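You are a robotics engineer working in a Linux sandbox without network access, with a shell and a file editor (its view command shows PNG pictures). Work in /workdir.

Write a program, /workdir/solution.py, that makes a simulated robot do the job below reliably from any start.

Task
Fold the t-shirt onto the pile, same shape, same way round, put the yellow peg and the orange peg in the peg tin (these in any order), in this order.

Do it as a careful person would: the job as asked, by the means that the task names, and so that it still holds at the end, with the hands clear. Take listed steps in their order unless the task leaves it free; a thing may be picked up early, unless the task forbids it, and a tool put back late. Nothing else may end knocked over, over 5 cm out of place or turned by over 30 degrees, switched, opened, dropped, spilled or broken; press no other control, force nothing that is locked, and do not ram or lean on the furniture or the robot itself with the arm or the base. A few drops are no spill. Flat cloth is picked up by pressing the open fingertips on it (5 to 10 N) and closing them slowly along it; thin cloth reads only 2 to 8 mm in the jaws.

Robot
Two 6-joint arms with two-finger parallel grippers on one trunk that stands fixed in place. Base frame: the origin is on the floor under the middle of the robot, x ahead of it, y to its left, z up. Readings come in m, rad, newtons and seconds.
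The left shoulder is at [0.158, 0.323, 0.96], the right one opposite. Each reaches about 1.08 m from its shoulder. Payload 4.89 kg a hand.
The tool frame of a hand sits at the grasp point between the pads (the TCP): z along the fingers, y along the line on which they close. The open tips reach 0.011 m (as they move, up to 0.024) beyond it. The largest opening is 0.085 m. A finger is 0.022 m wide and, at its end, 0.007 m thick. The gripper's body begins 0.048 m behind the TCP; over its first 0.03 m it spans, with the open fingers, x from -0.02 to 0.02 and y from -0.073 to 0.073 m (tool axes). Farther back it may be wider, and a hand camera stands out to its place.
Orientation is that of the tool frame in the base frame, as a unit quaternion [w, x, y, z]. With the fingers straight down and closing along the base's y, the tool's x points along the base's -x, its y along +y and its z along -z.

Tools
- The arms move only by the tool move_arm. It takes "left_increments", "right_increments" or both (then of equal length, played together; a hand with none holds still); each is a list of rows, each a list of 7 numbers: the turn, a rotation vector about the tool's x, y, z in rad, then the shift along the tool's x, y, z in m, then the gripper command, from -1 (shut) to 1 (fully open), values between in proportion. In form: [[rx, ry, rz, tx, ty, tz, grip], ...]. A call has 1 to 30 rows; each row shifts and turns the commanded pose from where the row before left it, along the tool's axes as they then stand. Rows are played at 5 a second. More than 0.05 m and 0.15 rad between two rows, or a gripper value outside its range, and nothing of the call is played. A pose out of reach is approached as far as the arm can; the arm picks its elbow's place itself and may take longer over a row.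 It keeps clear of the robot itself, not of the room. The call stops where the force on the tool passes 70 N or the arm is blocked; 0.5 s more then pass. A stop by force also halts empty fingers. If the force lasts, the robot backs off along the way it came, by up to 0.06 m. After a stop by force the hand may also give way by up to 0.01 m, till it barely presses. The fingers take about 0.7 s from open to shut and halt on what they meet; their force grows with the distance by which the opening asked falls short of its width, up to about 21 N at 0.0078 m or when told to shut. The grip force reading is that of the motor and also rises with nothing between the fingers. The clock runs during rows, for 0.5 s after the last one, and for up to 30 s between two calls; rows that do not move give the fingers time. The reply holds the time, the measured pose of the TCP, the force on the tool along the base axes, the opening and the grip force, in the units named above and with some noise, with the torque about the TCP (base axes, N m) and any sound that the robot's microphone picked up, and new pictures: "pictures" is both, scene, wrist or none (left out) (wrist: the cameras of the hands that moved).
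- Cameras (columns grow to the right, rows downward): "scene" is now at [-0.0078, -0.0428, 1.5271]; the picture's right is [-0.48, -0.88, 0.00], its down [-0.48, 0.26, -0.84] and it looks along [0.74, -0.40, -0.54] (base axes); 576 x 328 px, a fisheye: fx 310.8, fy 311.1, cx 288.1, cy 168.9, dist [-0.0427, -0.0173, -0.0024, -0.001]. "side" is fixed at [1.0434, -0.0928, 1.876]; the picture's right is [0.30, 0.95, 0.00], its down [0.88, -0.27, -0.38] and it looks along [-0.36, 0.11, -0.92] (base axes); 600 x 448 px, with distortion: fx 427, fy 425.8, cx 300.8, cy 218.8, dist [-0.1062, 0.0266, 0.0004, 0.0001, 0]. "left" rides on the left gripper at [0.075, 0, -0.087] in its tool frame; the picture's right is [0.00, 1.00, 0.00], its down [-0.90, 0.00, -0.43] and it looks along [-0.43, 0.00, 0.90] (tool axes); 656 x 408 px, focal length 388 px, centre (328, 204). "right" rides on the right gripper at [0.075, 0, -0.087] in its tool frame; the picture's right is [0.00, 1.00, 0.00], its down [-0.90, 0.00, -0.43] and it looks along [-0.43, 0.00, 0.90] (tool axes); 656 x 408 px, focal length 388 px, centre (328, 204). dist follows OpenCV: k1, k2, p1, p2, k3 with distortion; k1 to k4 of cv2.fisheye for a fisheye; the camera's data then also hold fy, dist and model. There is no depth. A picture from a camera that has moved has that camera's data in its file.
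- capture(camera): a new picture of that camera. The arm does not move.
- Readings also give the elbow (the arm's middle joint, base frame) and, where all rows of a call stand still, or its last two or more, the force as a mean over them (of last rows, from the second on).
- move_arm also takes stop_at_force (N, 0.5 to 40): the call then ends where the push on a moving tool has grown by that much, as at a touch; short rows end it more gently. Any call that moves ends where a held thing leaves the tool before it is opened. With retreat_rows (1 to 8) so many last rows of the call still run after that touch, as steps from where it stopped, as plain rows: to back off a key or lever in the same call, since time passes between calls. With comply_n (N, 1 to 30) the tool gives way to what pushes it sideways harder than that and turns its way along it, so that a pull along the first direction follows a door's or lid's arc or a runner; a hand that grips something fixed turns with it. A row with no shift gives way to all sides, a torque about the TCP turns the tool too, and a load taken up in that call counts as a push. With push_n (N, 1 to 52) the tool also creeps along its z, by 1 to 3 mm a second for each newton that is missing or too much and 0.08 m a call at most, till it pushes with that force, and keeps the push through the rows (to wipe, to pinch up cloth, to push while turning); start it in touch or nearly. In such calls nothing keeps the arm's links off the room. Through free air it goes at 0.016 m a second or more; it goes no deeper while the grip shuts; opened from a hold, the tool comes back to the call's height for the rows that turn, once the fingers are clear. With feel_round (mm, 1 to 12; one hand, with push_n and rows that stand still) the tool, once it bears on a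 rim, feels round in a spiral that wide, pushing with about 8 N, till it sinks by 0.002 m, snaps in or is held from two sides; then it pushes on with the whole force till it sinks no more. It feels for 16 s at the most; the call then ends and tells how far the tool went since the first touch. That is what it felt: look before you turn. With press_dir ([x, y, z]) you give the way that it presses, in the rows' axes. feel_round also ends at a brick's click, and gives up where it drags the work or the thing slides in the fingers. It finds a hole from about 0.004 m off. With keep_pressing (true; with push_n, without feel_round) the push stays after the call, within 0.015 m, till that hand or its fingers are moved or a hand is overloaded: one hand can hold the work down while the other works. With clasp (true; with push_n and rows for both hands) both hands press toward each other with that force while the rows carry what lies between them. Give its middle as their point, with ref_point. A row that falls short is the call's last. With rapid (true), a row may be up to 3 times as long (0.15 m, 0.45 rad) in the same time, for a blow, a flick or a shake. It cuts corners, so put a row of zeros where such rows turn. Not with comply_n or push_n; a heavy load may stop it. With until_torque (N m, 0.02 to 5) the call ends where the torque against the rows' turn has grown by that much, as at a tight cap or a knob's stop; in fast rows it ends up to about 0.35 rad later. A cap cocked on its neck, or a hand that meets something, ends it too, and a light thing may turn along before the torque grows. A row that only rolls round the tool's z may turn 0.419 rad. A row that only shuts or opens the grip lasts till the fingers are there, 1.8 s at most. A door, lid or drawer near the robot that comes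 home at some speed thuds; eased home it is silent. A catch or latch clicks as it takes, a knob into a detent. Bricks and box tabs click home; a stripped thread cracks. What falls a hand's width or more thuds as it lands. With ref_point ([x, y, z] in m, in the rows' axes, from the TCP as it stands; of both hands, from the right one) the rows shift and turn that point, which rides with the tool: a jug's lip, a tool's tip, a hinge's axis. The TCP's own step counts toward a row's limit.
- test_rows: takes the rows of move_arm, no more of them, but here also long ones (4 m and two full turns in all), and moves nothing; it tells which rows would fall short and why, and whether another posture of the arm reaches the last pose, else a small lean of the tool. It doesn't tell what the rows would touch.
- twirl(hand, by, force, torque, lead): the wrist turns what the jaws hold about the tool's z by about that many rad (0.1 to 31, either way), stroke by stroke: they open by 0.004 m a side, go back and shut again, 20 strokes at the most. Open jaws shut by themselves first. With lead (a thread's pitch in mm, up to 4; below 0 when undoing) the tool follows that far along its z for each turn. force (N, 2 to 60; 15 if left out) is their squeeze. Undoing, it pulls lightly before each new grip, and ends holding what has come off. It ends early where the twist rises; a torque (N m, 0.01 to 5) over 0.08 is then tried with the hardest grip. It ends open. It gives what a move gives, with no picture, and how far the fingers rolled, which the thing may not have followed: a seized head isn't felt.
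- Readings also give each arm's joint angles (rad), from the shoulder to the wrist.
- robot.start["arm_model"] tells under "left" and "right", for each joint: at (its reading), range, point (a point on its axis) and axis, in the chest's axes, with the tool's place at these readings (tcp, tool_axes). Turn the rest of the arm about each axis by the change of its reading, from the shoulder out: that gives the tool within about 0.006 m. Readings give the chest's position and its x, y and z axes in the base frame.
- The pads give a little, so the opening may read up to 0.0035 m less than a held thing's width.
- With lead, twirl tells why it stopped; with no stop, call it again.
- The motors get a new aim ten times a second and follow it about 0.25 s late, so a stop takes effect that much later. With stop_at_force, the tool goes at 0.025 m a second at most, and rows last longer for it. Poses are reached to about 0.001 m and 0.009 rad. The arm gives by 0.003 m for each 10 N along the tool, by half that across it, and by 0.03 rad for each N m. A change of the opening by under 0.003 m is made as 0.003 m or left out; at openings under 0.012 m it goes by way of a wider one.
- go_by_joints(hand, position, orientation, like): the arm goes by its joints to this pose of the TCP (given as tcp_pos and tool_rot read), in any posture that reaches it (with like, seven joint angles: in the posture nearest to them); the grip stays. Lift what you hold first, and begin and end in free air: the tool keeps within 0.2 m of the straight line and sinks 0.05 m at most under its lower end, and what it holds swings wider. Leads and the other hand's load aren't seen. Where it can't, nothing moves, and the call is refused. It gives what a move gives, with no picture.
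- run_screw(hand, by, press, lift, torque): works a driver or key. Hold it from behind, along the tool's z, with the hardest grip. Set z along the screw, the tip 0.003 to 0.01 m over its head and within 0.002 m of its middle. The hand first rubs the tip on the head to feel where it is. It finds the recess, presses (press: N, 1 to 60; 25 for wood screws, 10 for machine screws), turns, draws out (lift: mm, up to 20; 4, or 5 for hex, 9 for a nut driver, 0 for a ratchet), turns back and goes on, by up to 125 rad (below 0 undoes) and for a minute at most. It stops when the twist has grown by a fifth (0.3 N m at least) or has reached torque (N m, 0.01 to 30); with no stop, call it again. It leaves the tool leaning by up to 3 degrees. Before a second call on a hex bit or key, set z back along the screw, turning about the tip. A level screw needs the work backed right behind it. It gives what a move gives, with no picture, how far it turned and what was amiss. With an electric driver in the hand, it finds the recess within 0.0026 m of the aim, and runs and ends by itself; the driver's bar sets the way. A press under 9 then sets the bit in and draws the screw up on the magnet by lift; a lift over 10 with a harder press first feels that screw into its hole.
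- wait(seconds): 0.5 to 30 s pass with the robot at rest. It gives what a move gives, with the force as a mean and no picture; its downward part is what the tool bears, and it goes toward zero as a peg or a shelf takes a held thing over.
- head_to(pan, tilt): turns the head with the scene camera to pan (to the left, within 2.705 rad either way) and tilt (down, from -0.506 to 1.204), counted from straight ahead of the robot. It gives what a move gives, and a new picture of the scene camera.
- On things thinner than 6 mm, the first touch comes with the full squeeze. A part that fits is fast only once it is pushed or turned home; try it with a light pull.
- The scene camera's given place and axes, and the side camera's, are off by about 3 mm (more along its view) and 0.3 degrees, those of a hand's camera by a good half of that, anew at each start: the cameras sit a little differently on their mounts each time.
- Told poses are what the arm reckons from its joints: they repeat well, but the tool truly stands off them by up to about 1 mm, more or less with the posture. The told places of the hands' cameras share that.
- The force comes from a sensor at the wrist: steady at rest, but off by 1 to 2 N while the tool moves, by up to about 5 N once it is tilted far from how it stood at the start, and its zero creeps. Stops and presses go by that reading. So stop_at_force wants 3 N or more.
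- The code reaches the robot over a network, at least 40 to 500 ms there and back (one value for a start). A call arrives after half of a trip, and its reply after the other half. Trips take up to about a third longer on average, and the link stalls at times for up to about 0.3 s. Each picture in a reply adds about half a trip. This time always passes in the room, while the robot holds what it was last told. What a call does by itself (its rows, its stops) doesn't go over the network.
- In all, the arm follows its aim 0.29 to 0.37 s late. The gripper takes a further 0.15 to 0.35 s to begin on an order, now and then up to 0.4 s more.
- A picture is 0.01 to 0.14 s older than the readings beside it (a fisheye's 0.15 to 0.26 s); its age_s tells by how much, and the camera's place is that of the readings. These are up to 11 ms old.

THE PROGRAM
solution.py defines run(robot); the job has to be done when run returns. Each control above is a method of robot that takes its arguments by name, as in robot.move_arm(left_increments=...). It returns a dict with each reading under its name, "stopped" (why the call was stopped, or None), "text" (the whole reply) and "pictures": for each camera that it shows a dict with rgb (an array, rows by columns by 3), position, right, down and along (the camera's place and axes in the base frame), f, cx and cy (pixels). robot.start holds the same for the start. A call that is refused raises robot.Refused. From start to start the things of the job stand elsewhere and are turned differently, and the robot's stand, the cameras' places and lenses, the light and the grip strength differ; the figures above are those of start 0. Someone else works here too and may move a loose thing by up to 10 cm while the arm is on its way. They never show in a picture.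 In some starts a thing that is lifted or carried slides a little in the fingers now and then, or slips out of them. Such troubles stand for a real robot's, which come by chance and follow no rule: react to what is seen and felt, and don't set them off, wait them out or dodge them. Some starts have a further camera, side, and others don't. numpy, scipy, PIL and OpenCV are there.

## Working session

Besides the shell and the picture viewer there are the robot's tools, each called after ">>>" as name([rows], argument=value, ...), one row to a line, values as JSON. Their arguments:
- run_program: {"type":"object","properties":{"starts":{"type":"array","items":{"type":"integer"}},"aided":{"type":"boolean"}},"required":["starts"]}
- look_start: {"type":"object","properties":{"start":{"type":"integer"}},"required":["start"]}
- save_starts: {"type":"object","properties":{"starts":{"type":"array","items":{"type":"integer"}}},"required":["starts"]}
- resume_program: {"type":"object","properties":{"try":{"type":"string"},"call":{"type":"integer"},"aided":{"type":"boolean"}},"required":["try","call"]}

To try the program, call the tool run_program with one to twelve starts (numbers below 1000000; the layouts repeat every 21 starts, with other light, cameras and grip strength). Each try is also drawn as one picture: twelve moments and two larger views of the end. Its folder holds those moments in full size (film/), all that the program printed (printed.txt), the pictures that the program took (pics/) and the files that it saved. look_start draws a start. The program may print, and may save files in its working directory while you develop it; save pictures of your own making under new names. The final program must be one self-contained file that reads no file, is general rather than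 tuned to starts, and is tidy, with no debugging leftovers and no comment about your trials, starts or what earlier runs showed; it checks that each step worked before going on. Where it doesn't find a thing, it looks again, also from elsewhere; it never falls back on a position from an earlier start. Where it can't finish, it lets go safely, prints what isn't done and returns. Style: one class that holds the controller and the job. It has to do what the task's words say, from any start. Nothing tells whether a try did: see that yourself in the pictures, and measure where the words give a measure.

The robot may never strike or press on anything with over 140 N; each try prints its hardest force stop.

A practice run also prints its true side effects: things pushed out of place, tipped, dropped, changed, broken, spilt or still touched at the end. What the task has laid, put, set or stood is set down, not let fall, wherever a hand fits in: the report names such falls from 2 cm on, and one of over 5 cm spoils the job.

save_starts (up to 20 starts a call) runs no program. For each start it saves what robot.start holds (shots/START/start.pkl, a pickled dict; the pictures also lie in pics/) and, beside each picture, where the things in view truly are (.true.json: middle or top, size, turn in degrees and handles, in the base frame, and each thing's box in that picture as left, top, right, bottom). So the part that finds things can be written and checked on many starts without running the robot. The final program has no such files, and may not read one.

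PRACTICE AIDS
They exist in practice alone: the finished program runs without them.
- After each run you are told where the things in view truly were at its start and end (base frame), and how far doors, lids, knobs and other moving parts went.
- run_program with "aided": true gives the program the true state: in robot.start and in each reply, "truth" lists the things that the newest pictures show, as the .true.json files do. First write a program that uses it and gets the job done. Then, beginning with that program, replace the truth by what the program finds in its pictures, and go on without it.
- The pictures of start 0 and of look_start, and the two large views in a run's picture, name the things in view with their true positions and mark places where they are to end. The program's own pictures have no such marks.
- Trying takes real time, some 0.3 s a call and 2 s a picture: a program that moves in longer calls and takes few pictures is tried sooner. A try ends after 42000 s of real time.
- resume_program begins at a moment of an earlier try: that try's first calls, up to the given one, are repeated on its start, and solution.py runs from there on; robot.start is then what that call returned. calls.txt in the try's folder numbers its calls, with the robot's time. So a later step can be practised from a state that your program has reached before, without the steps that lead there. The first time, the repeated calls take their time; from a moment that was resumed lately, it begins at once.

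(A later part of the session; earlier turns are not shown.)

View /workdir/v/a.png

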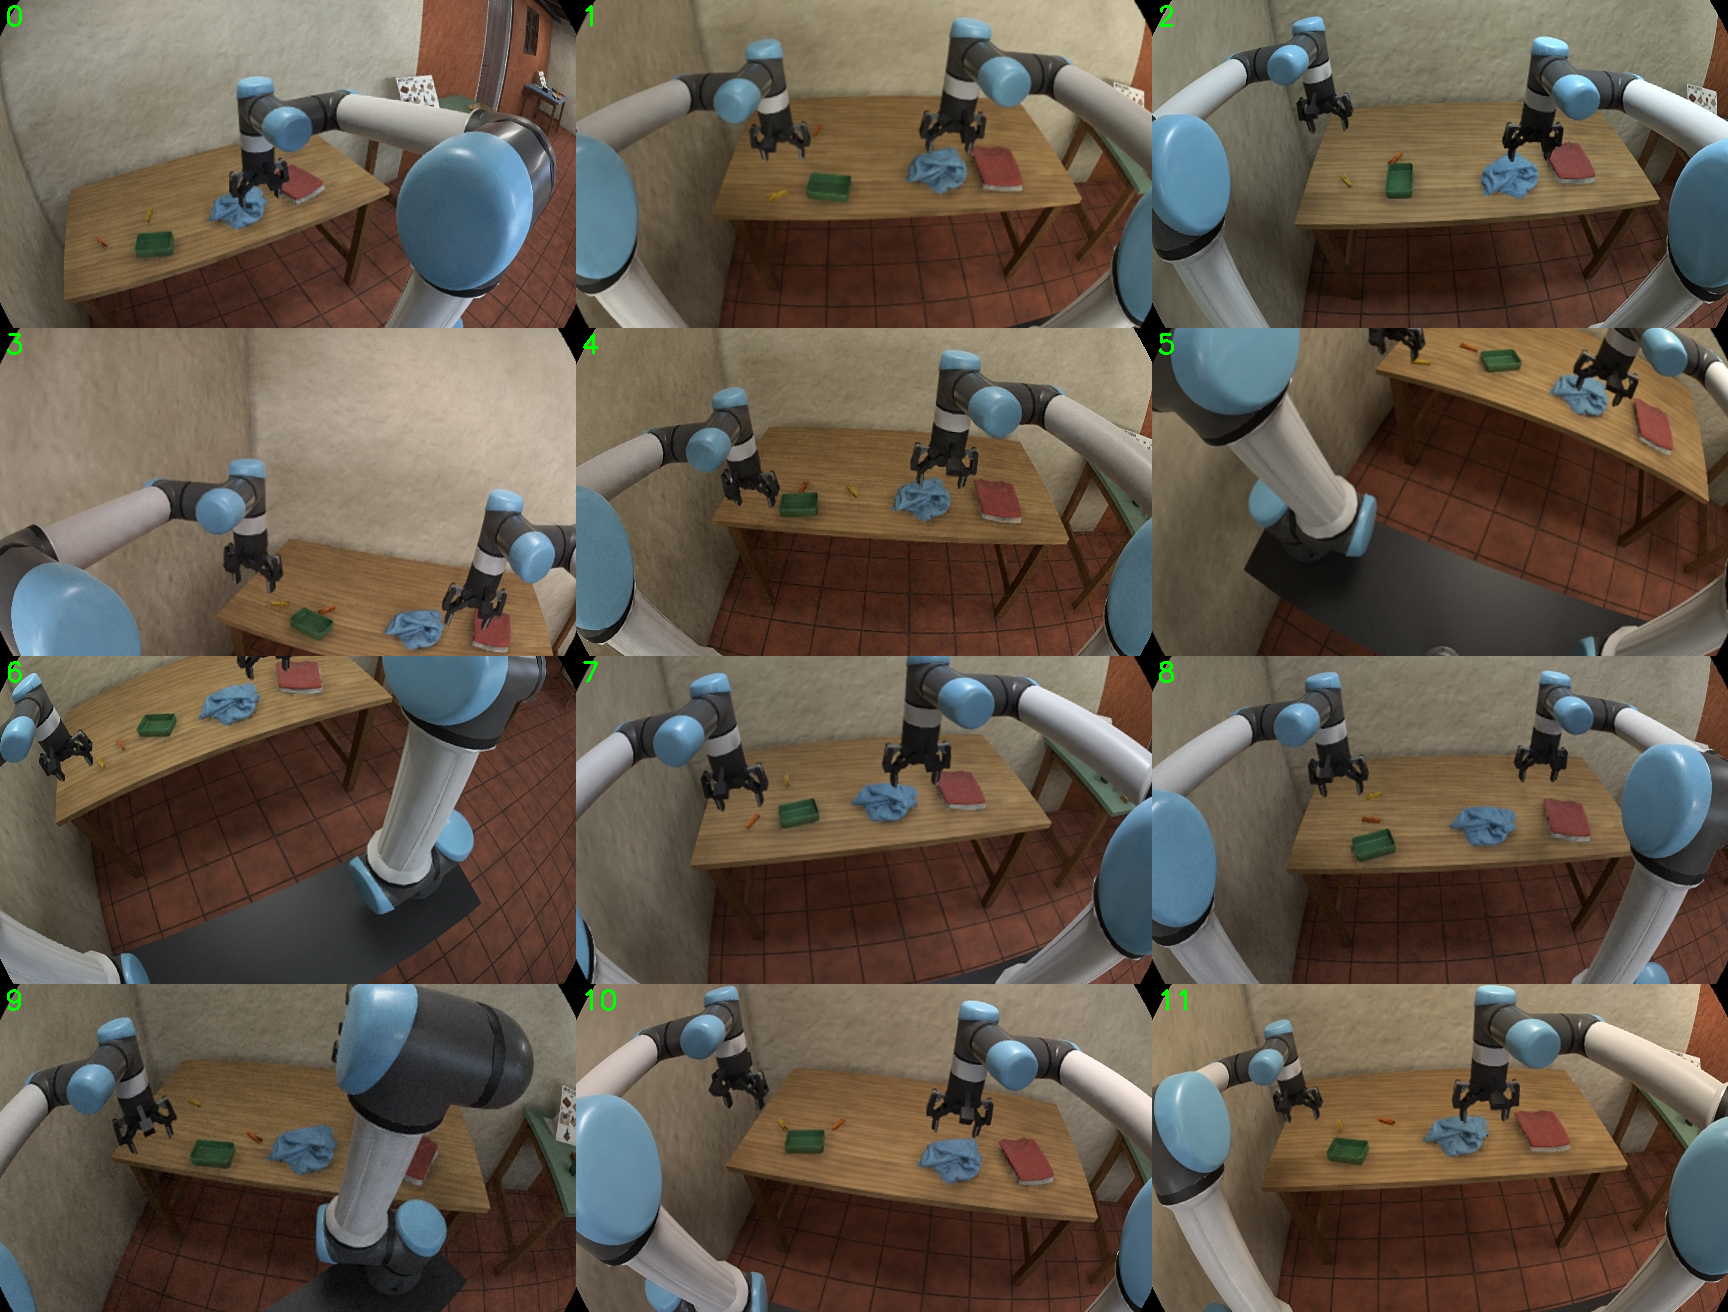

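View /workdir/v/c.png

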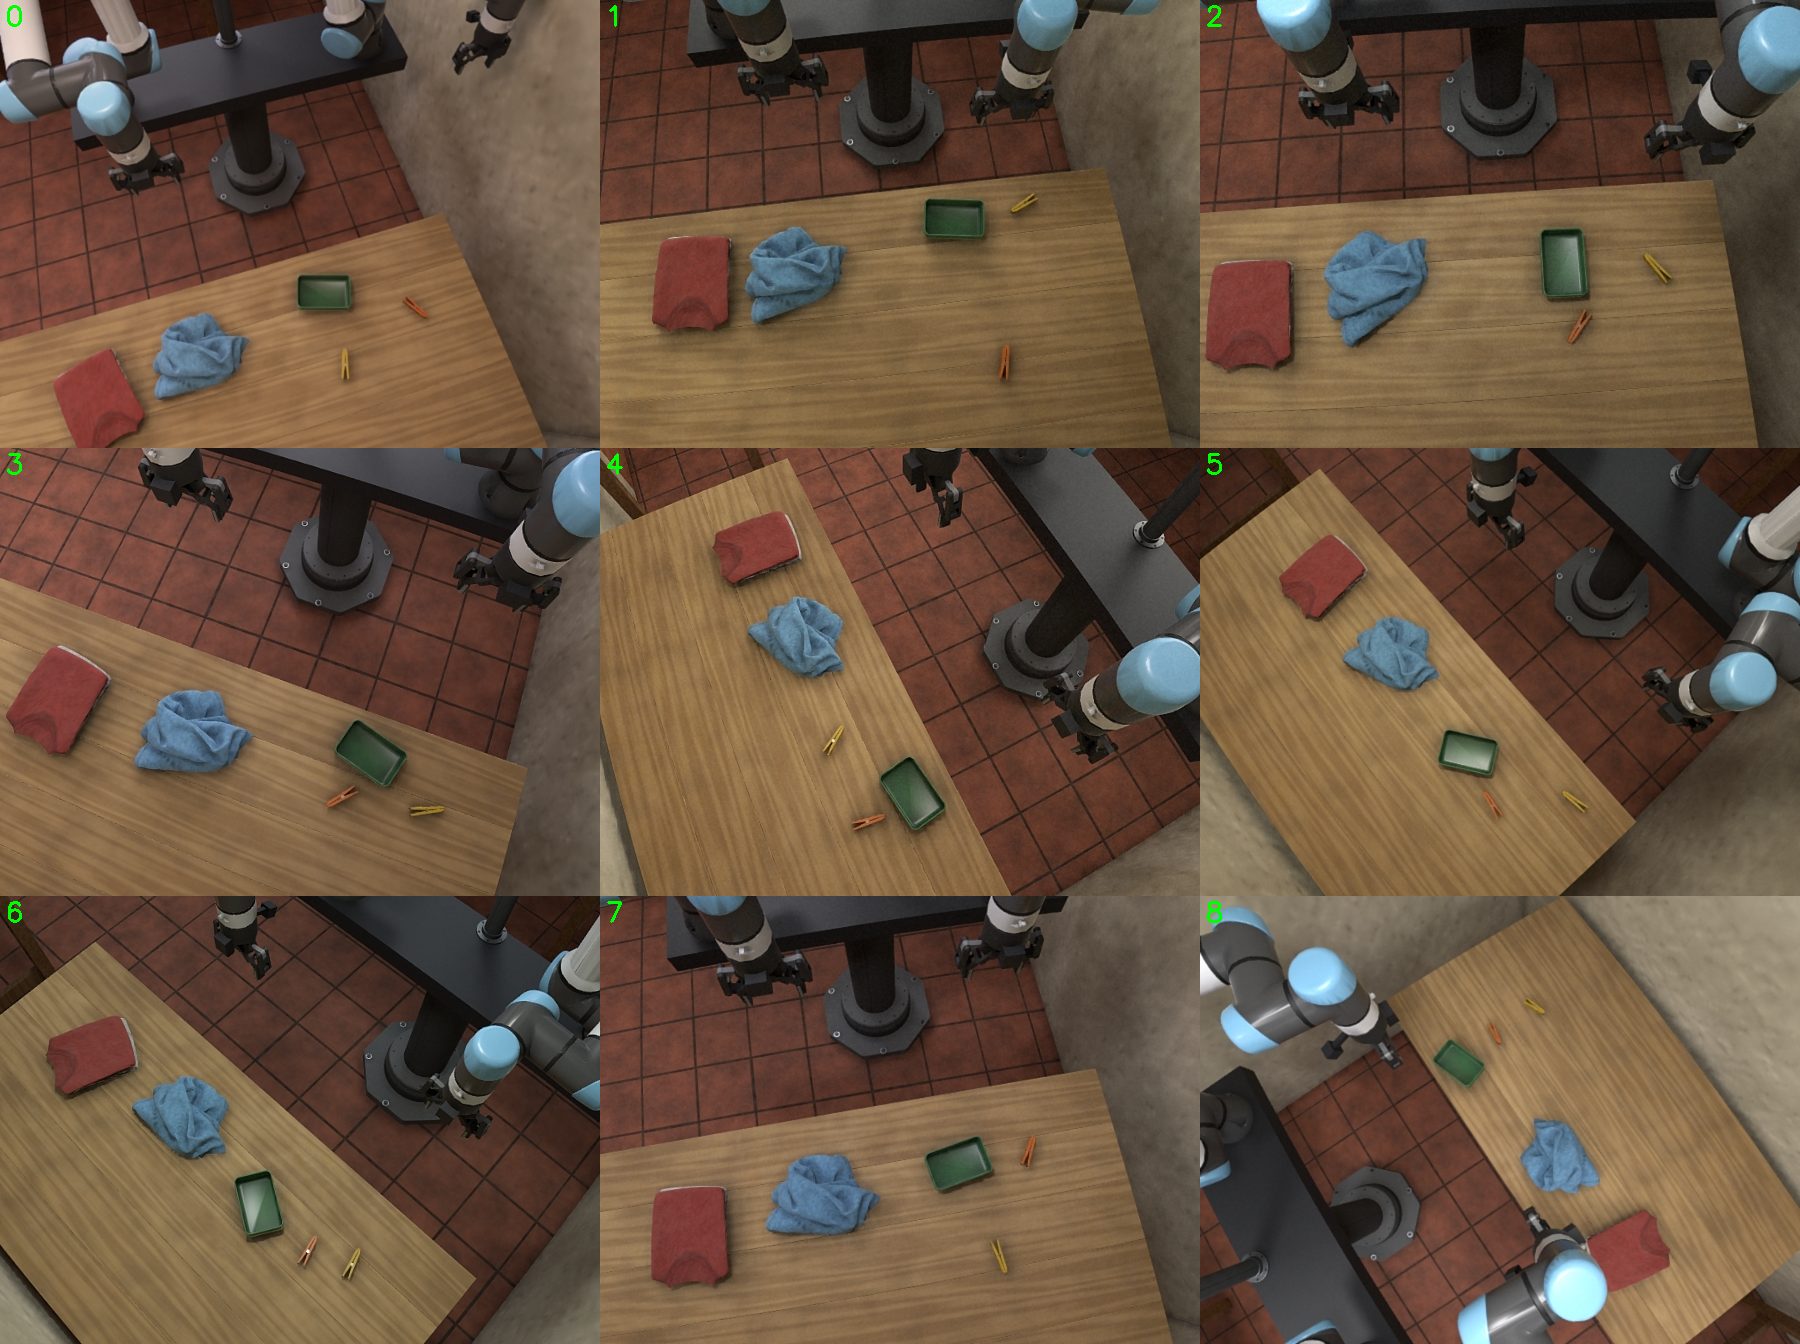

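View /workdir/v/d.png

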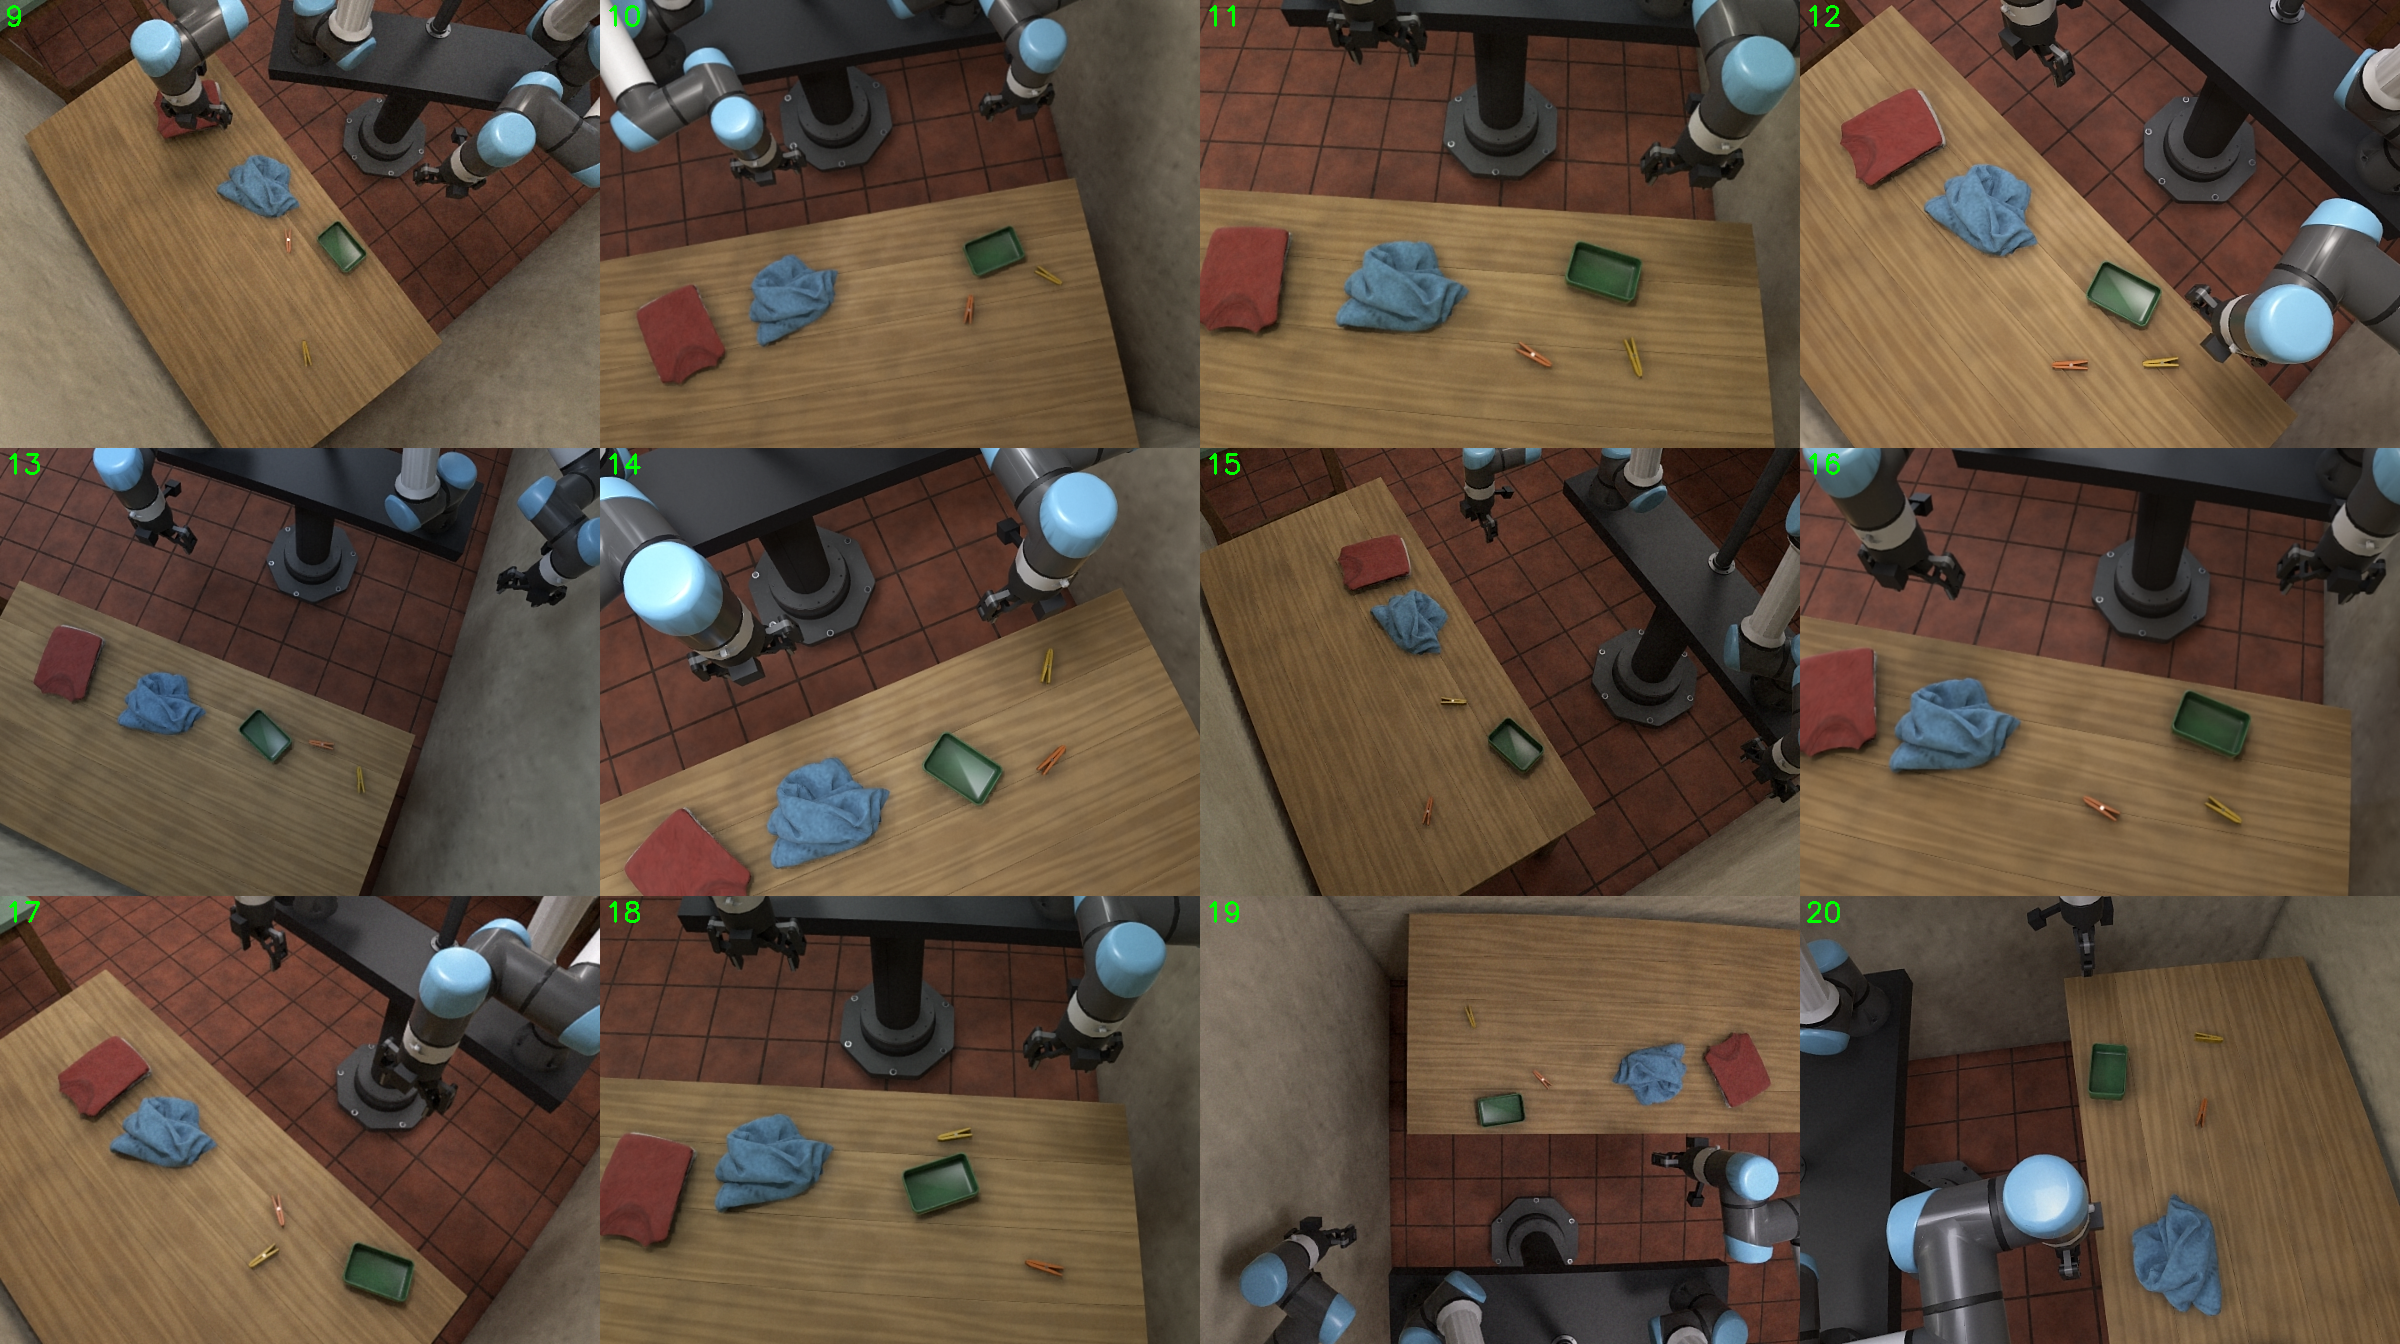

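```bash
cd /workdir; python3 - <<'E'
import pickle, json, numpy as np
np.set_printoptions(precision=3,suppress=True,linewidth=200)
for s in range(0,40):
    d=pickle.load(open(f'shots/{s}/start.pkl','rb'))
    t=json.load(open(f'shots/{s}/pics/000_side.true.json'))['things']
    sh=[x for x in t if 'sky' in x['name']][0]
    c=np.array(sh['centre']); n=np.array(sh['neck'])-c
    a=np.arctan2(n[1],n[0]); R=np.array([[np.cos(a),np.sin(a)],[-np.sin(a),np.cos(a)]])
    oc=(np.array(sh['own_corners'])-c)[:,:2]@R.T
    p=[x for x in t if 'red' in x['name']]
    print(s,c[:2],round(np.degrees(a)),oc.ravel() if s<4 else '',(p[0]['centre'][:2],p[0]['yaw']) if p else None,d['left_tcp_pos'],d['right_tcp_pos'],d['head pan, tilt'],d['pictures']['right']['f'],d['pictures']['right']['rgb'].shape,d['pictures']['scene']['f'])
E
```

```text
0 [ 0.887 -0.328] 76 [-0.006 -0.018  0.052  0.017  0.087  0.039 -0.073 -0.066] None [0.4146, 0.586, 1.0097] [0.548, -0.2724, 1.0546] [-0.501, 0.574] 388.0 (408, 656, 3) 310.8
1 [ 0.782 -0.306] 94 [-0.006 -0.019  0.051  0.016  0.087  0.037 -0.073 -0.066] None [0.5737, 0.18, 1.013] [0.5176, -0.2141, 1.0729] [-0.031, 0.764] 388.0 (408, 656, 3) 310.8
2 [ 0.785 -0.31 ] 114 [-0.007 -0.018  0.051  0.016  0.087  0.037 -0.075 -0.066] None [0.6612, 0.2485, 1.0727] [0.553, -0.2617, 1.0365] [-0.061, 0.738] 388.0 (408, 656, 3) 310.8
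3 [ 0.895 -0.098] 95 [-0.007 -0.017  0.052  0.016  0.088  0.038 -0.074 -0.065] None [0.5246, 0.3592, 1.1041] [0.539, -0.1534, 1.1026] [0.408, 0.347] 388.0 (408, 656, 3) 310.8
4 [ 0.882 -0.155] 102  None [0.5226, 0.3232, 1.0179] [0.5459, -0.1263, 1.0925] [0.084, 0.717] 388.0 (408, 656, 3) 310.8
5 [ 0.896 -0.154] 99  None [0.5267, 0.38, 0.9956] [0.5487, -0.1147, 1.0462] [0.408, 1.112] 388.0 (408, 656, 3) 310.8
6 [ 0.893 -0.232] 78  None [0.5674, 0.2696, 1.0197] [0.602, -0.2708, 1.0578] [-0.436, 1.07] 388.0 (408, 656, 3) 310.8
7 [ 0.852 -0.238] 66  None [0.5288, 0.1851, 1.0795] [0.5202, -0.2082, 1.0998] [-0.15, 0.78] 388.0 (408, 656, 3) 310.8
8 [ 0.823 -0.233] 71  ([0.84, -0.563], -101.0) [0.6099, 0.2003, 1.081] [0.665, -0.3176, 1.0663] [-0.063, 0.735] 388.0 (408, 656, 3) 310.8
9 [ 0.554 -0.524] 58  ([0.323, -0.804], -160.0) [0.5569, -0.0635, 1.0429] [0.493, -0.6238, 1.0687] [-0.606, 0.812] 388.0 (408, 656, 3) 310.8
10 [ 0.789 -0.157] 95  None [0.5195, 0.4195, 1.0937] [0.5523, -0.0895, 1.0669] [0.192, 0.777] 388.0 (408, 656, 3) 310.8
11 [ 0.853 -0.146] 79  None [0.6913, 0.3441, 1.0005] [0.5405, -0.1483, 1.0791] [-0.075, 0.775] 388.0 (408, 656, 3) 310.8
12 [ 0.783 -0.139] 90  None [0.6345, 0.3533, 1.0005] [0.5372, -0.1601, 1.0416] [-0.112, 0.953] 388.0 (408, 656, 3) 310.8
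13 [ 0.953 -0.149] 89  None [0.3701, 0.6579, 1.0311] [0.58, -0.1574, 1.0959] [0.134, 0.742] 388.0 (408, 656, 3) 310.8
14 [ 0.793 -0.143] 70  None [0.6133, 0.3046, 1.0269] [0.5533, -0.0896, 1.0721] [0.079, 0.756] 388.0 (408, 656, 3) 310.8
15 [ 0.872 -0.326] 88  ([0.883, -0.582], -102.0) [0.4099, 0.5904, 1.0337] [0.6015, -0.3438, 1.0123] [-0.084, 0.733] 388.0 (408, 656, 3) 310.8
16 [ 0.844 -0.356] 92  ([0.834, -0.604], -70.0) [0.5809, 0.247, 1.0403] [0.6893, -0.3538, 1.0463] [-0.005, 0.763] 388.0 (408, 656, 3) 310.8
17 [ 0.926 -0.134] 108  None [0.6033, 0.2995, 1.0872] [0.544, -0.1377, 1.0793] [0.195, 0.728] 388.0 (408, 656, 3) 310.8
18 [ 0.787 -0.228] 94  None [0.655, 0.3157, 1.0166] [0.529, -0.1852, 1.0866] [0.023, 0.744] 388.0 (408, 656, 3) 310.8
19 [ 0.804 -0.301] 88  None [0.3977, 0.6126, 1.0719] [0.5671, -0.202, 1.0784] [0.037, 0.737] 388.0 (408, 656, 3) 310.8
20 [ 0.777 -0.291] 70  None [0.6461, 0.2853, 1.0599] [0.559, -0.2344, 1.0386] [0.024, 1.04] 388.0 (408, 656, 3) 310.8
21 [ 0.887 -0.328] 76  None [0.6314, 0.2257, 1.0997] [0.6026, -0.2693, 1.0383] [-0.061, 0.686] 388.0 (408, 656, 3) 310.8
22 [ 0.782 -0.306] 94  None [0.5831, 0.2459, 1.0279] [0.5718, -0.2089, 1.0733] [-0.38, 0.504] 388.0 (408, 656, 3) 310.8
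23 [ 0.785 -0.31 ] 114  ([0.836, -0.564], -91.0) [0.5232, 0.2013, 1.0355] [0.6412, -0.389, 1.0982] [-0.077, 0.744] 388.0 (408, 656, 3) 310.8
24 [ 0.895 -0.098] 95  None [0.6371, 0.328, 1.0386] [0.5554, -0.0745, 1.0978] [0.014, 0.908] 388.0 (408, 656, 3) 310.8
25 [ 0.882 -0.155] 102  None [0.6657, 0.3441, 1.1049] [0.5865, -0.135, 1.0134] [-0.171, 0.408] 388.0 (408, 656, 3) 310.8
26 [ 0.896 -0.154] 99  None [0.6603, 0.3024, 1.0107] [0.5928, -0.1046, 1.0338] [0.164, 1.04] 388.0 (408, 656, 3) 310.8
27 [ 0.893 -0.232] 78  None [0.6229, 0.2646, 1.0603] [0.541, -0.2747, 1.1025] [-0.089, 0.908] 388.0 (408, 656, 3) 310.8
28 [ 0.852 -0.238] 66  ([0.888, -0.539], -95.0) [0.5894, 0.2573, 1.0972] [0.6627, -0.3681, 1.0696] [0.037, 0.723] 388.0 (408, 656, 3) 310.8
29 [ 0.823 -0.233] 71  ([0.84, -0.563], -101.0) [0.515, 0.2214, 1.0513] [0.6079, -0.3112, 1.0546] [0.037, 0.733] 388.0 (408, 656, 3) 310.8
30 [ 0.554 -0.524] 58  ([0.323, -0.804], -160.0) [0.4701, -0.0622, 1.1049] [0.4862, -0.621, 1.1038] [-0.737, 0.567] 388.0 (408, 656, 3) 310.8
31 [ 0.789 -0.157] 95  None [0.5599, 0.4482, 1.0531] [0.5497, -0.1053, 1.0541] [0.461, 0.934] 388.0 (408, 656, 3) 310.8
32 [ 0.853 -0.146] 79  None [0.5258, 0.3416, 1.0257] [0.5183, -0.2139, 1.0928] [-0.068, 0.744] 388.0 (408, 656, 3) 310.8
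33 [ 0.783 -0.139] 90  None [0.6307, 0.4431, 1.0721] [0.5447, -0.1341, 1.0762] [0.112, 0.778] 388.0 (408, 656, 3) 310.8
34 [ 0.953 -0.149] 89  None [0.6558, 0.3405, 1.0637] [0.5786, -0.1785, 1.0417] [0.044, 0.658] 388.0 (408, 656, 3) 310.8
35 [ 0.793 -0.143] 70  None [0.6139, 0.4559, 1.097] [0.5522, -0.0911, 1.0361] [0.113, 0.775] 388.0 (408, 656, 3) 310.8
36 [ 0.872 -0.326] 88  None [0.4073, 0.591, 1.1003] [0.5831, -0.2528, 1.0395] [-0.068, 0.689] 388.0 (408, 656, 3) 310.8
37 [ 0.844 -0.356] 92  ([0.834, -0.604], -70.0) [0.6454, 0.198, 1.0379] [0.6478, -0.369, 1.076] [-0.527, 1.136] 388.0 (408, 656, 3) 310.8
38 [ 0.926 -0.134] 108  None [0.532, 0.3559, 1.0745] [0.5446, -0.1333, 1.0966] [0.166, 0.733] 388.0 (408, 656, 3) 310.8
39 [ 0.787 -0.228] 94  None [0.6809, 0.2533, 1.0246] [0.6076, -0.2472, 1.0884] [0.028, 0.932] 388.0 (408, 656, 3) 310.8
```

>>> run_program(starts=[0], aided=true)

```text
start 0: the program ran to its end; ended at 28 s after 12 calls; force stops 0; side effects: gal tee is still touched; picture: runs/003_start0/film.png
truly, at the start (base frame, m): sky blue t-shirt middle [0.887, -0.328, 0.766], its own corners (two of the hem, then the upper outer ends) [[0.903, -0.338, 0.741], [0.883, -0.274, 0.741], [0.87, -0.234, 0.745], [0.934, -0.414, 0.741]], the middle of its top edge [0.914, -0.216, 0.741], 24% lying open; yellow peg middle [1.012, 0.033, 0.748], turned 162.0 degrees; peg tin top [0.823, 0.038, 0.744], turned -107.0 degrees; orange peg middle [0.934, 0.26, 0.748], turned 30.0 degrees
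truly, at the end (base frame, m): sky blue t-shirt middle [0.774, -0.101, 1.2], its own corners (two of the hem, then the upper outer ends) [[0.806, -0.119, 0.997], [0.773, -0.081, 1.005], [0.813, -0.053, 1.207], [0.839, -0.08, 1.165]], the middle of its top edge [0.777, -0.089, 1.347], 10% lying open; yellow peg middle [1.012, 0.033, 0.748], turned 162.0 degrees; peg tin top [0.823, 0.038, 0.744], turned -107.0 degrees; orange peg middle [0.934, 0.26, 0.748], turned 30.0 degrees
left_wrist_torque: [0.0, -0.09, 0.0]
left_opening: 0.0852
left_grasp_force: 0.0
left_joint angles: [-0.787, -0.251, 0.0, 2.133, 1.883, 1.571, -0.791]
left_elbow: [-0.009, 0.3399, 1.3719]
right_tcp_pos: [0.9049, -0.2357, 0.7693]
right_tool_rot: [0.054, -0.149, 0.987, -0.001]
right_ft_force: [1.2, -1.4, 7.4]
right_mean force: [1.04, -1.93, 8.82]
right_wrist_torque: [-0.04, -0.02, 0.02]
right_opening: 0.0067
right_grasp_force: 13.4
right_joint angles: [0.058, 1.072, 0.0, 0.932, 2.11, 1.562, -0.241]
right_elbow: [0.4318, -0.3921, 1.163]
right joints allow a turn about the tool's z of: [3.316, -2.793]
chest position: [-0.0003, 0.0001, 0.96]
chest axes: [[1.0, 0.0, 0.0002], [0.0, 1.0, 0.0], [-0.0002, 0.0, 1.0]]
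head pan, tilt: [-0.101, 0.721]
[21.9 | 379] lift None l: p[0.414 0.586 1.01 ] F[-0.4 -0.8 -0.2] o0.0852 g0.1 r: p[ 0.851 -0.236  0.997] F[-0.1  0.   0.3] o0.0065 g11.9
     {'centre': [0.843, -0.265, 0.86], 'top_z': 1.02, 'own_corners': [[0.899, -0.308, 0.742], [0.849, -0.249, 0.741], [0.836, -0.216, 0.84], [0.862, -0.208, 0.782]], 'lies_open': 0.12, 'neck': [0.866, -0.229, 0.974]}
[24.6 | 436] lift None l: p[0.414 0.586 1.01 ] F[-0.2 -0.1  0. ] o0.0852 g0.0 r: p[ 0.75 -0.1   1.35] F[-0.7  2.   0.9] o0.0065 g12.3
     {'centre': [0.774, -0.098, 1.2], 'top_z': 1.374, 'own_corners': [[0.806, -0.112, 0.996], [0.773, -0.074, 1.005], [0.813, -0.051, 1.208], [0.84, -0.08, 1.165]], 'lies_open': 0.1, 'neck': [0.776, -0.089, 1.347]}
[27.4 | 481] wait None l: p[0.414 0.586 1.01 ] F[ 0.1 -0.4 -0.1] o0.0852 g0.1 r: p[ 0.75 -0.1   1.35] F[-0.8  1.4  0.7] o0.0065 g12.5
     {'centre': [0.774, -0.1, 1.2], 'top_z': 1.374, 'own_corners': [[0.806, -0.118, 0.997], [0.773, -0.08, 1.005], [0.813, -0.053, 1.207], [0.839, -0.08, 1.165]], 'lies_open': 0.11, 'neck': [0.777, -0.089, 1.347]}
[27.4 | 488] cap None l: p[0.414 0.586 1.01 ] F[ 0.1 -0.4 -0.1] o0.0852 g0.1 r: p[ 0.75 -0.1   1.35] F[-0.8  1.4  0.7] o0.0065 g12.5
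     {'centre': [0.774, -0.101, 1.2], 'top_z': 1.374, 'own_corners': [[0.807, -0.119, 0.997], [0.773, -0.081, 1.005], [0.813, -0.053, 1.207], [0.839, -0.081, 1.165]], 'lies_open': 0.11, 'neck': [0.777, -0.089, 1.347]}
[27.4 | 493] cap None l: p[0.414 0.586 1.01 ] F[ 0.1 -0.4 -0.1] o0.0852 g0.1 r: p[ 0.75 -0.1   1.35] F[-0.8  1.4  0.7] o0.0065 g12.5
     {'centre': [0.774, -0.101, 1.2], 'top_z': 1.374, 'own_corners': [[0.806, -0.119, 0.997], [0.773, -0.082, 1.005], [0.813, -0.053, 1.207], [0.839, -0.081, 1.165]], 'lies_open': 0.11, 'neck': [0.777, -0.089, 1.347]}
```

```bash
cd /workdir; ls; ls -R tries 2>/dev/null | head -60
```

```text
dev
pics
runs
shots
solution.py
start0
v
```

```bash
cd /workdir/runs/003_start0; ls -R; cat calls.txt | cut -c1-200; cat printed.txt | grep -v '^left_\|^right_\|^chest' | cut -c1-400
```

```text
.:
calls.txt
film
film.png
pics
printed.txt
solution.py

./film:
00_0s.png
01_1s.png
02_1s.png
03_7s.png
04_14s.png
05_20s.png
06_20s.png
07_22s.png
08_25s.png
09_28s.png
10_28s.png
11_28s.png

./pics:
000_left.json
000_left.png
000_right.json
000_right.png
000_scene.json
000_scene.png
000_side.json
000_side.png
001_scene.json
001_scene.png
002_right.json
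002_right.png
003_right.json
003_right.png
004_right.json
004_right.png
006_right.json
006_right.png
009_right.json
009_right.png
009_scene.json
009_scene.png
010_scene.json
010_scene.png
011_right.json
011_right.png
011_scene.json
011_scene.png
013_scene.json
013_scene.png
014_side.json
014_side.png
1 1.4 s head_to
2 4.0 s move_arm
3 5.6 s move_arm
4 7.3 s move_arm
5 8.8 s move_arm
6 13.7 s move_arm
7 19.7 s move_arm
8 21.9 s move_arm
9 24.6 s move_arm
10 27.4 s wait
11 27.6 s capture
12 27.8 s capture
[0.0 | 0] start None l: p[0.415 0.586 1.01 ] F[0. 0. 0.] o0.0852 g0.0 r: p[ 0.548 -0.272  1.055] F[0. 0. 0.] o0.0852 g0.1
     {'centre': [0.887, -0.328, 0.766], 'top_z': 0.813, 'own_corners': [[0.903, -0.338, 0.741], [0.883, -0.274, 0.741], [0.87, -0.234, 0.745], [0.934, -0.414, 0.741]], 'lies_open': 0.24, 'neck': [0.914, -0.216, 0.741]}
[{'name': 'sky blue t-shirt', 'centre': [0.887, -0.328, 0.766], 'corners': [[0.962, -0.439, 0.747], [0.946, -0.229, 0.748], [0.787, -0.267, 0.745], [0.808, -0.389, 0.771]], 'top_z': 0.813, 'own_corners': [[0.903, -0.338, 0.741], [0.883, -0.274, 0.741], [0.87, -0.234, 0.745], [0.934, -0.414, 0.741]], 'lies_open': 0.24, 'neck': [0.914, -0.216, 0.741]}, {'name': 'yellow peg', 'centre': [1.012, 0.033,
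[1.4 | 6] head None l: p[0.414 0.586 1.01 ] F[ 0.1  0.2 -0.3] o0.0852 g0.1 r: p[ 0.548 -0.272  1.055] F[-0.4 -0.1  0.1] o0.0852 g0.1
     {'centre': [0.887, -0.328, 0.766], 'top_z': 0.813, 'own_corners': [[0.903, -0.338, 0.741], [0.883, -0.274, 0.741], [0.87, -0.234, 0.745], [0.934, -0.414, 0.741]], 'lies_open': 0.24, 'neck': [0.914, -0.216, 0.741]}
time_s: 1.4
head pan, tilt: [-0.101, 0.721]
[4.0 | 16] over heap None l: p[0.414 0.586 1.01 ] F[0.6 0.3 0.5] o0.0852 g0.1 r: p[ 0.842 -0.316  0.939] F[ 1.1 -0.3  0.4] o0.0852 g0.0
     {'centre': [0.887, -0.328, 0.766], 'top_z': 0.813, 'own_corners': [[0.903, -0.338, 0.741], [0.883, -0.274, 0.741], [0.87, -0.234, 0.745], [0.934, -0.414, 0.741]], 'lies_open': 0.24, 'neck': [0.914, -0.216, 0.741]}
time_s: 4.0
right hand out of reach, approached as far as the arm can: row 8 (row 8: joint 3 at its end (1 is at the shoulder); short by 0.03 m and 0.035 rad)
right joints allow a turn about the tool's z of: [2.967, -2.967]
head pan, tilt: [-0.101, 0.721]
[5.6 | 22] over pile None l: p[0.415 0.586 1.01 ] F[-0.1 -0.4 -0.1] o0.0852 g0.0 r: p[ 0.848 -0.398  0.936] F[ 1.3 -0.1 -0.1] o0.0852 g0.0
     {'centre': [0.887, -0.328, 0.766], 'top_z': 0.813, 'own_corners': [[0.903, -0.338, 0.741], [0.883, -0.274, 0.741], [0.87, -0.234, 0.745], [0.934, -0.414, 0.741]], 'lies_open': 0.24, 'neck': [0.914, -0.216, 0.741]}
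[7.3 | 29] over heap None l: p[0.414 0.586 1.01 ] F[-0.3 -0.3 -0.4] o0.0852 g0.0 r: p[ 0.84  -0.321  0.9  ] F[ 0.2 -0.2  1.1] o0.0852 g0.1
     {'centre': [0.887, -0.328, 0.766], 'top_z': 0.813, 'own_corners': [[0.903, -0.338, 0.741], [0.883, -0.274, 0.741], [0.87, -0.234, 0.745], [0.934, -0.414, 0.741]], 'lies_open': 0.24, 'neck': [0.914, -0.216, 0.741]}
[8.8 | 37] over neck None l: p[0.414 0.586 1.01 ] F[-0.3 -0.4 -0.1] o0.0852 g0.0 r: p[ 0.904 -0.234  0.85 ] F[-0.3 -0.7  0.5] o0.0852 g0.0
     {'centre': [0.887, -0.328, 0.766], 'top_z': 0.813, 'own_corners': [[0.903, -0.338, 0.741], [0.883, -0.274, 0.741], [0.87, -0.234, 0.745], [0.934, -0.414, 0.741]], 'lies_open': 0.24, 'neck': [0.914, -0.216, 0.741]}
[13.7 | 140] touch stopped in row 3 (right hand): the force on the tool changed by as much as was asked; the commanded pose now lies on the row's line, as far along as the tool got l: p[0.414 0.586 1.01 ] F[-0.8 -0.2 -0.4] o0.0852 g0.0 r: p[ 0.906 -0.235  0.761] F[0.7 0.4 2.5] o0.0852 g0.0
     {'centre': [0.889, -0.325, 0.761], 'top_z': 0.806, 'own_corners': [[0.903, -0.338, 0.741], [0.881, -0.274, 0.741], [0.87, -0.232, 0.745], [0.934, -0.414, 0.741]], 'lies_open': 0.24, 'neck': [0.916, -0.216, 0.742]}
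time_s: 13.7
right joints allow a turn about the tool's z of: [3.316, -2.793]
head pan, tilt: [-0.101, 0.721]
stopped in row 3 (right hand): the force on the tool changed by as much as was asked; the commanded pose now lies on the row's line, as far along as the tool got
[19.7 | 325] pinch None l: p[0.414 0.586 1.01 ] F[-0.7 -0.1 -0.2] o0.0852 g0.0 r: p[ 0.905 -0.236  0.769] F[ 1.2 -1.4  7.4] o0.0067 g13.4
     {'centre': [0.888, -0.307, 0.76], 'top_z': 0.803, 'own_corners': [[0.904, -0.321, 0.741], [0.869, -0.26, 0.741], [0.849, -0.223, 0.747], [0.939, -0.402, 0.741]], 'lies_open': 0.23, 'neck': [0.92, -0.229, 0.746]}
time_s: 19.7
right joints allow a turn about the tool's z of: [3.316, -2.793]
head pan, tilt: [-0.101, 0.721]
[21.9 | 379] lift None l: p[0.414 0.586 1.01 ] F[-0.4 -0.8 -0.2] o0.0852 g0.1 r: p[ 0.851 -0.236  0.997] F[-0.1  0.   0.3] o0.0065 g11.9
     {'centre': [0.843, -0.265, 0.86], 'top_z': 1.02, 'own_corners': [[0.899, -0.308, 0.742], [0.849, -0.249, 0.741], [0.836, -0.216, 0.84], [0.862, -0.208, 0.782]], 'lies_open': 0.12, 'neck': [0.866, -0.229, 0.974]}
[24.6 | 436] lift None l: p[0.414 0.586 1.01 ] F[-0.2 -0.1  0. ] o0.0852 g0.0 r: p[ 0.75 -0.1   1.35] F[-0.7  2.   0.9] o0.0065 g12.3
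     {'centre': [0.774, -0.098, 1.2], 'top_z': 1.374, 'own_corners': [[0.806, -0.112, 0.996], [0.773, -0.074, 1.005], [0.813, -0.051, 1.208], [0.84, -0.08, 1.165]], 'lies_open': 0.1, 'neck': [0.776, -0.089, 1.347]}
[27.4 | 481] wait None l: p[0.414 0.586 1.01 ] F[ 0.1 -0.4 -0.1] o0.0852 g0.1 r: p[ 0.75 -0.1   1.35] F[-0.8  1.4  0.7] o0.0065 g12.5
     {'centre': [0.774, -0.1, 1.2], 'top_z': 1.374, 'own_corners': [[0.806, -0.118, 0.997], [0.773, -0.08, 1.005], [0.813, -0.053, 1.207], [0.839, -0.08, 1.165]], 'lies_open': 0.11, 'neck': [0.777, -0.089, 1.347]}
[27.4 | 488] cap None l: p[0.414 0.586 1.01 ] F[ 0.1 -0.4 -0.1] o0.0852 g0.1 r: p[ 0.75 -0.1   1.35] F[-0.8  1.4  0.7] o0.0065 g12.5
     {'centre': [0.774, -0.101, 1.2], 'top_z': 1.374, 'own_corners': [[0.807, -0.119, 0.997], [0.773, -0.081, 1.005], [0.813, -0.053, 1.207], [0.839, -0.081, 1.165]], 'lies_open': 0.11, 'neck': [0.777, -0.089, 1.347]}
[27.4 | 493] cap None l: p[0.414 0.586 1.01 ] F[ 0.1 -0.4 -0.1] o0.0852 g0.1 r: p[ 0.75 -0.1   1.35] F[-0.8  1.4  0.7] o0.0065 g12.5
     {'centre': [0.774, -0.101, 1.2], 'top_z': 1.374, 'own_corners': [[0.806, -0.119, 0.997], [0.773, -0.082, 1.005], [0.813, -0.053, 1.207], [0.839, -0.081, 1.165]], 'lies_open': 0.11, 'neck': [0.777, -0.089, 1.347]}
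```

View /workdir/runs/003_start0/film.png

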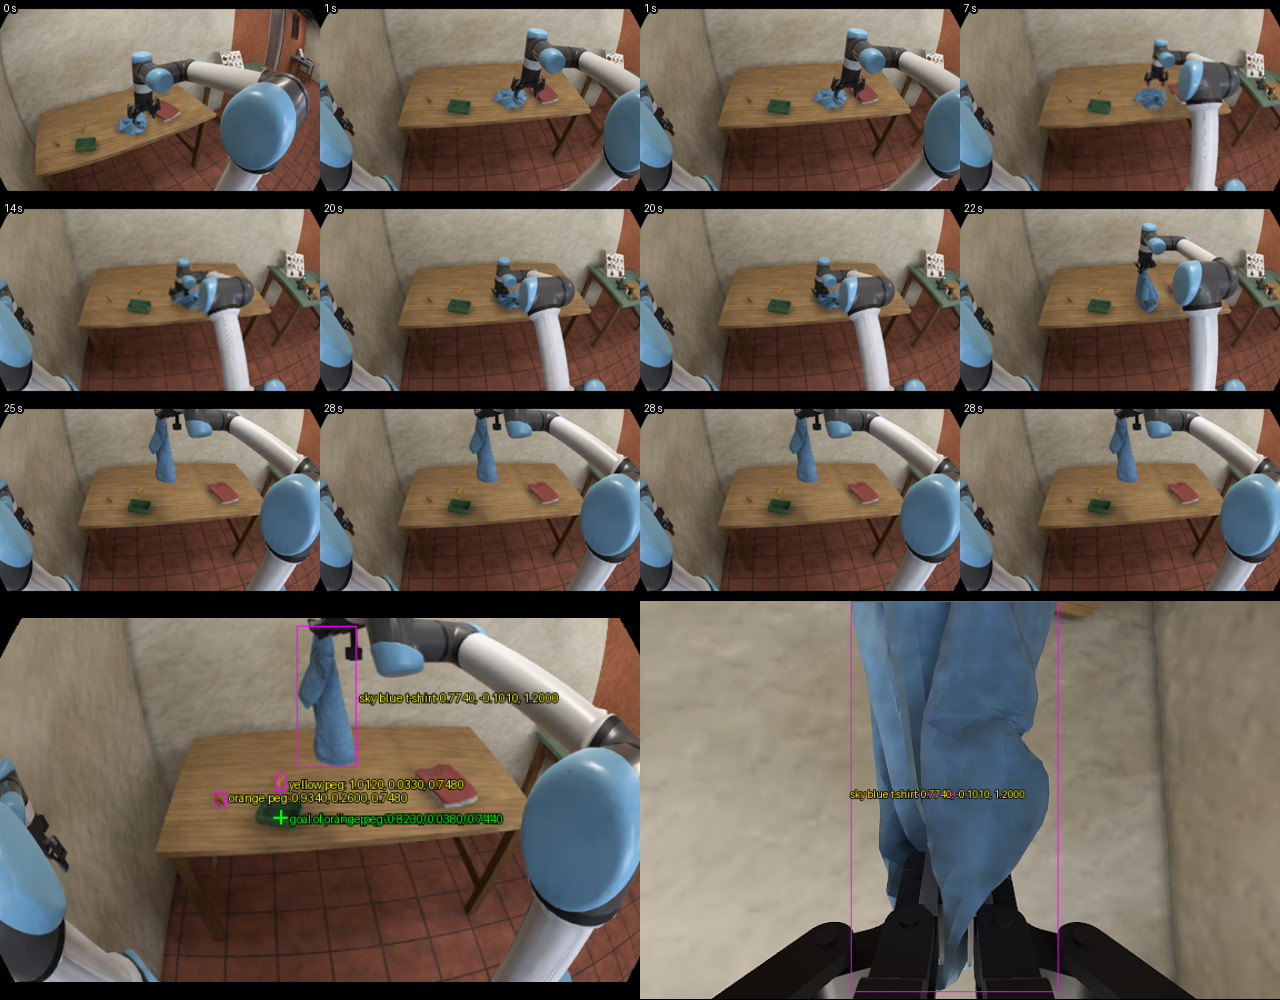

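```bash
cd /workdir; cat > dev/sheet.py <<'E'
import cv2, numpy as np, sys, os
def sheet(paths,name='/workdir/v/s.png',cols=2,scale=1.0):
    ims=[]
    for p in paths:
        im=cv2.imread(p) if isinstance(p,str) else p.copy()
        if scale!=1: im=cv2.resize(im,None,fx=scale,fy=scale,interpolation=cv2.INTER_CUBIC if scale>1 else cv2.INTER_AREA)
        if isinstance(p,str): cv2.putText(im,os.path.basename(p)[:-4],(5,18),0,0.55,(0,255,0),1)
        ims.append(im)
    h=max(i.shape[0] for i in ims); w=max(i.shape[1] for i in ims)
    rows=(len(ims)+cols-1)//cols
    S=np.zeros((rows*h,cols*w,3),np.uint8)
    for k,i in enumerate(ims): S[k//cols*h:k//cols*h+i.shape[0],k%cols*w:k%cols*w+i.shape[1]]=i
    cv2.imwrite(name,S)
if __name__=='__main__':
    sheet(sys.argv[3:],cols=int(sys.argv[1]),scale=float(sys.argv[2]))
E
cd runs/003_start0/pics; python3 ../../../dev/sheet.py 2 1.4 002_right.png 003_right.png 004_right.png 006_right.png 009_right.png 013_scene.png
```

```text
(no output)
```

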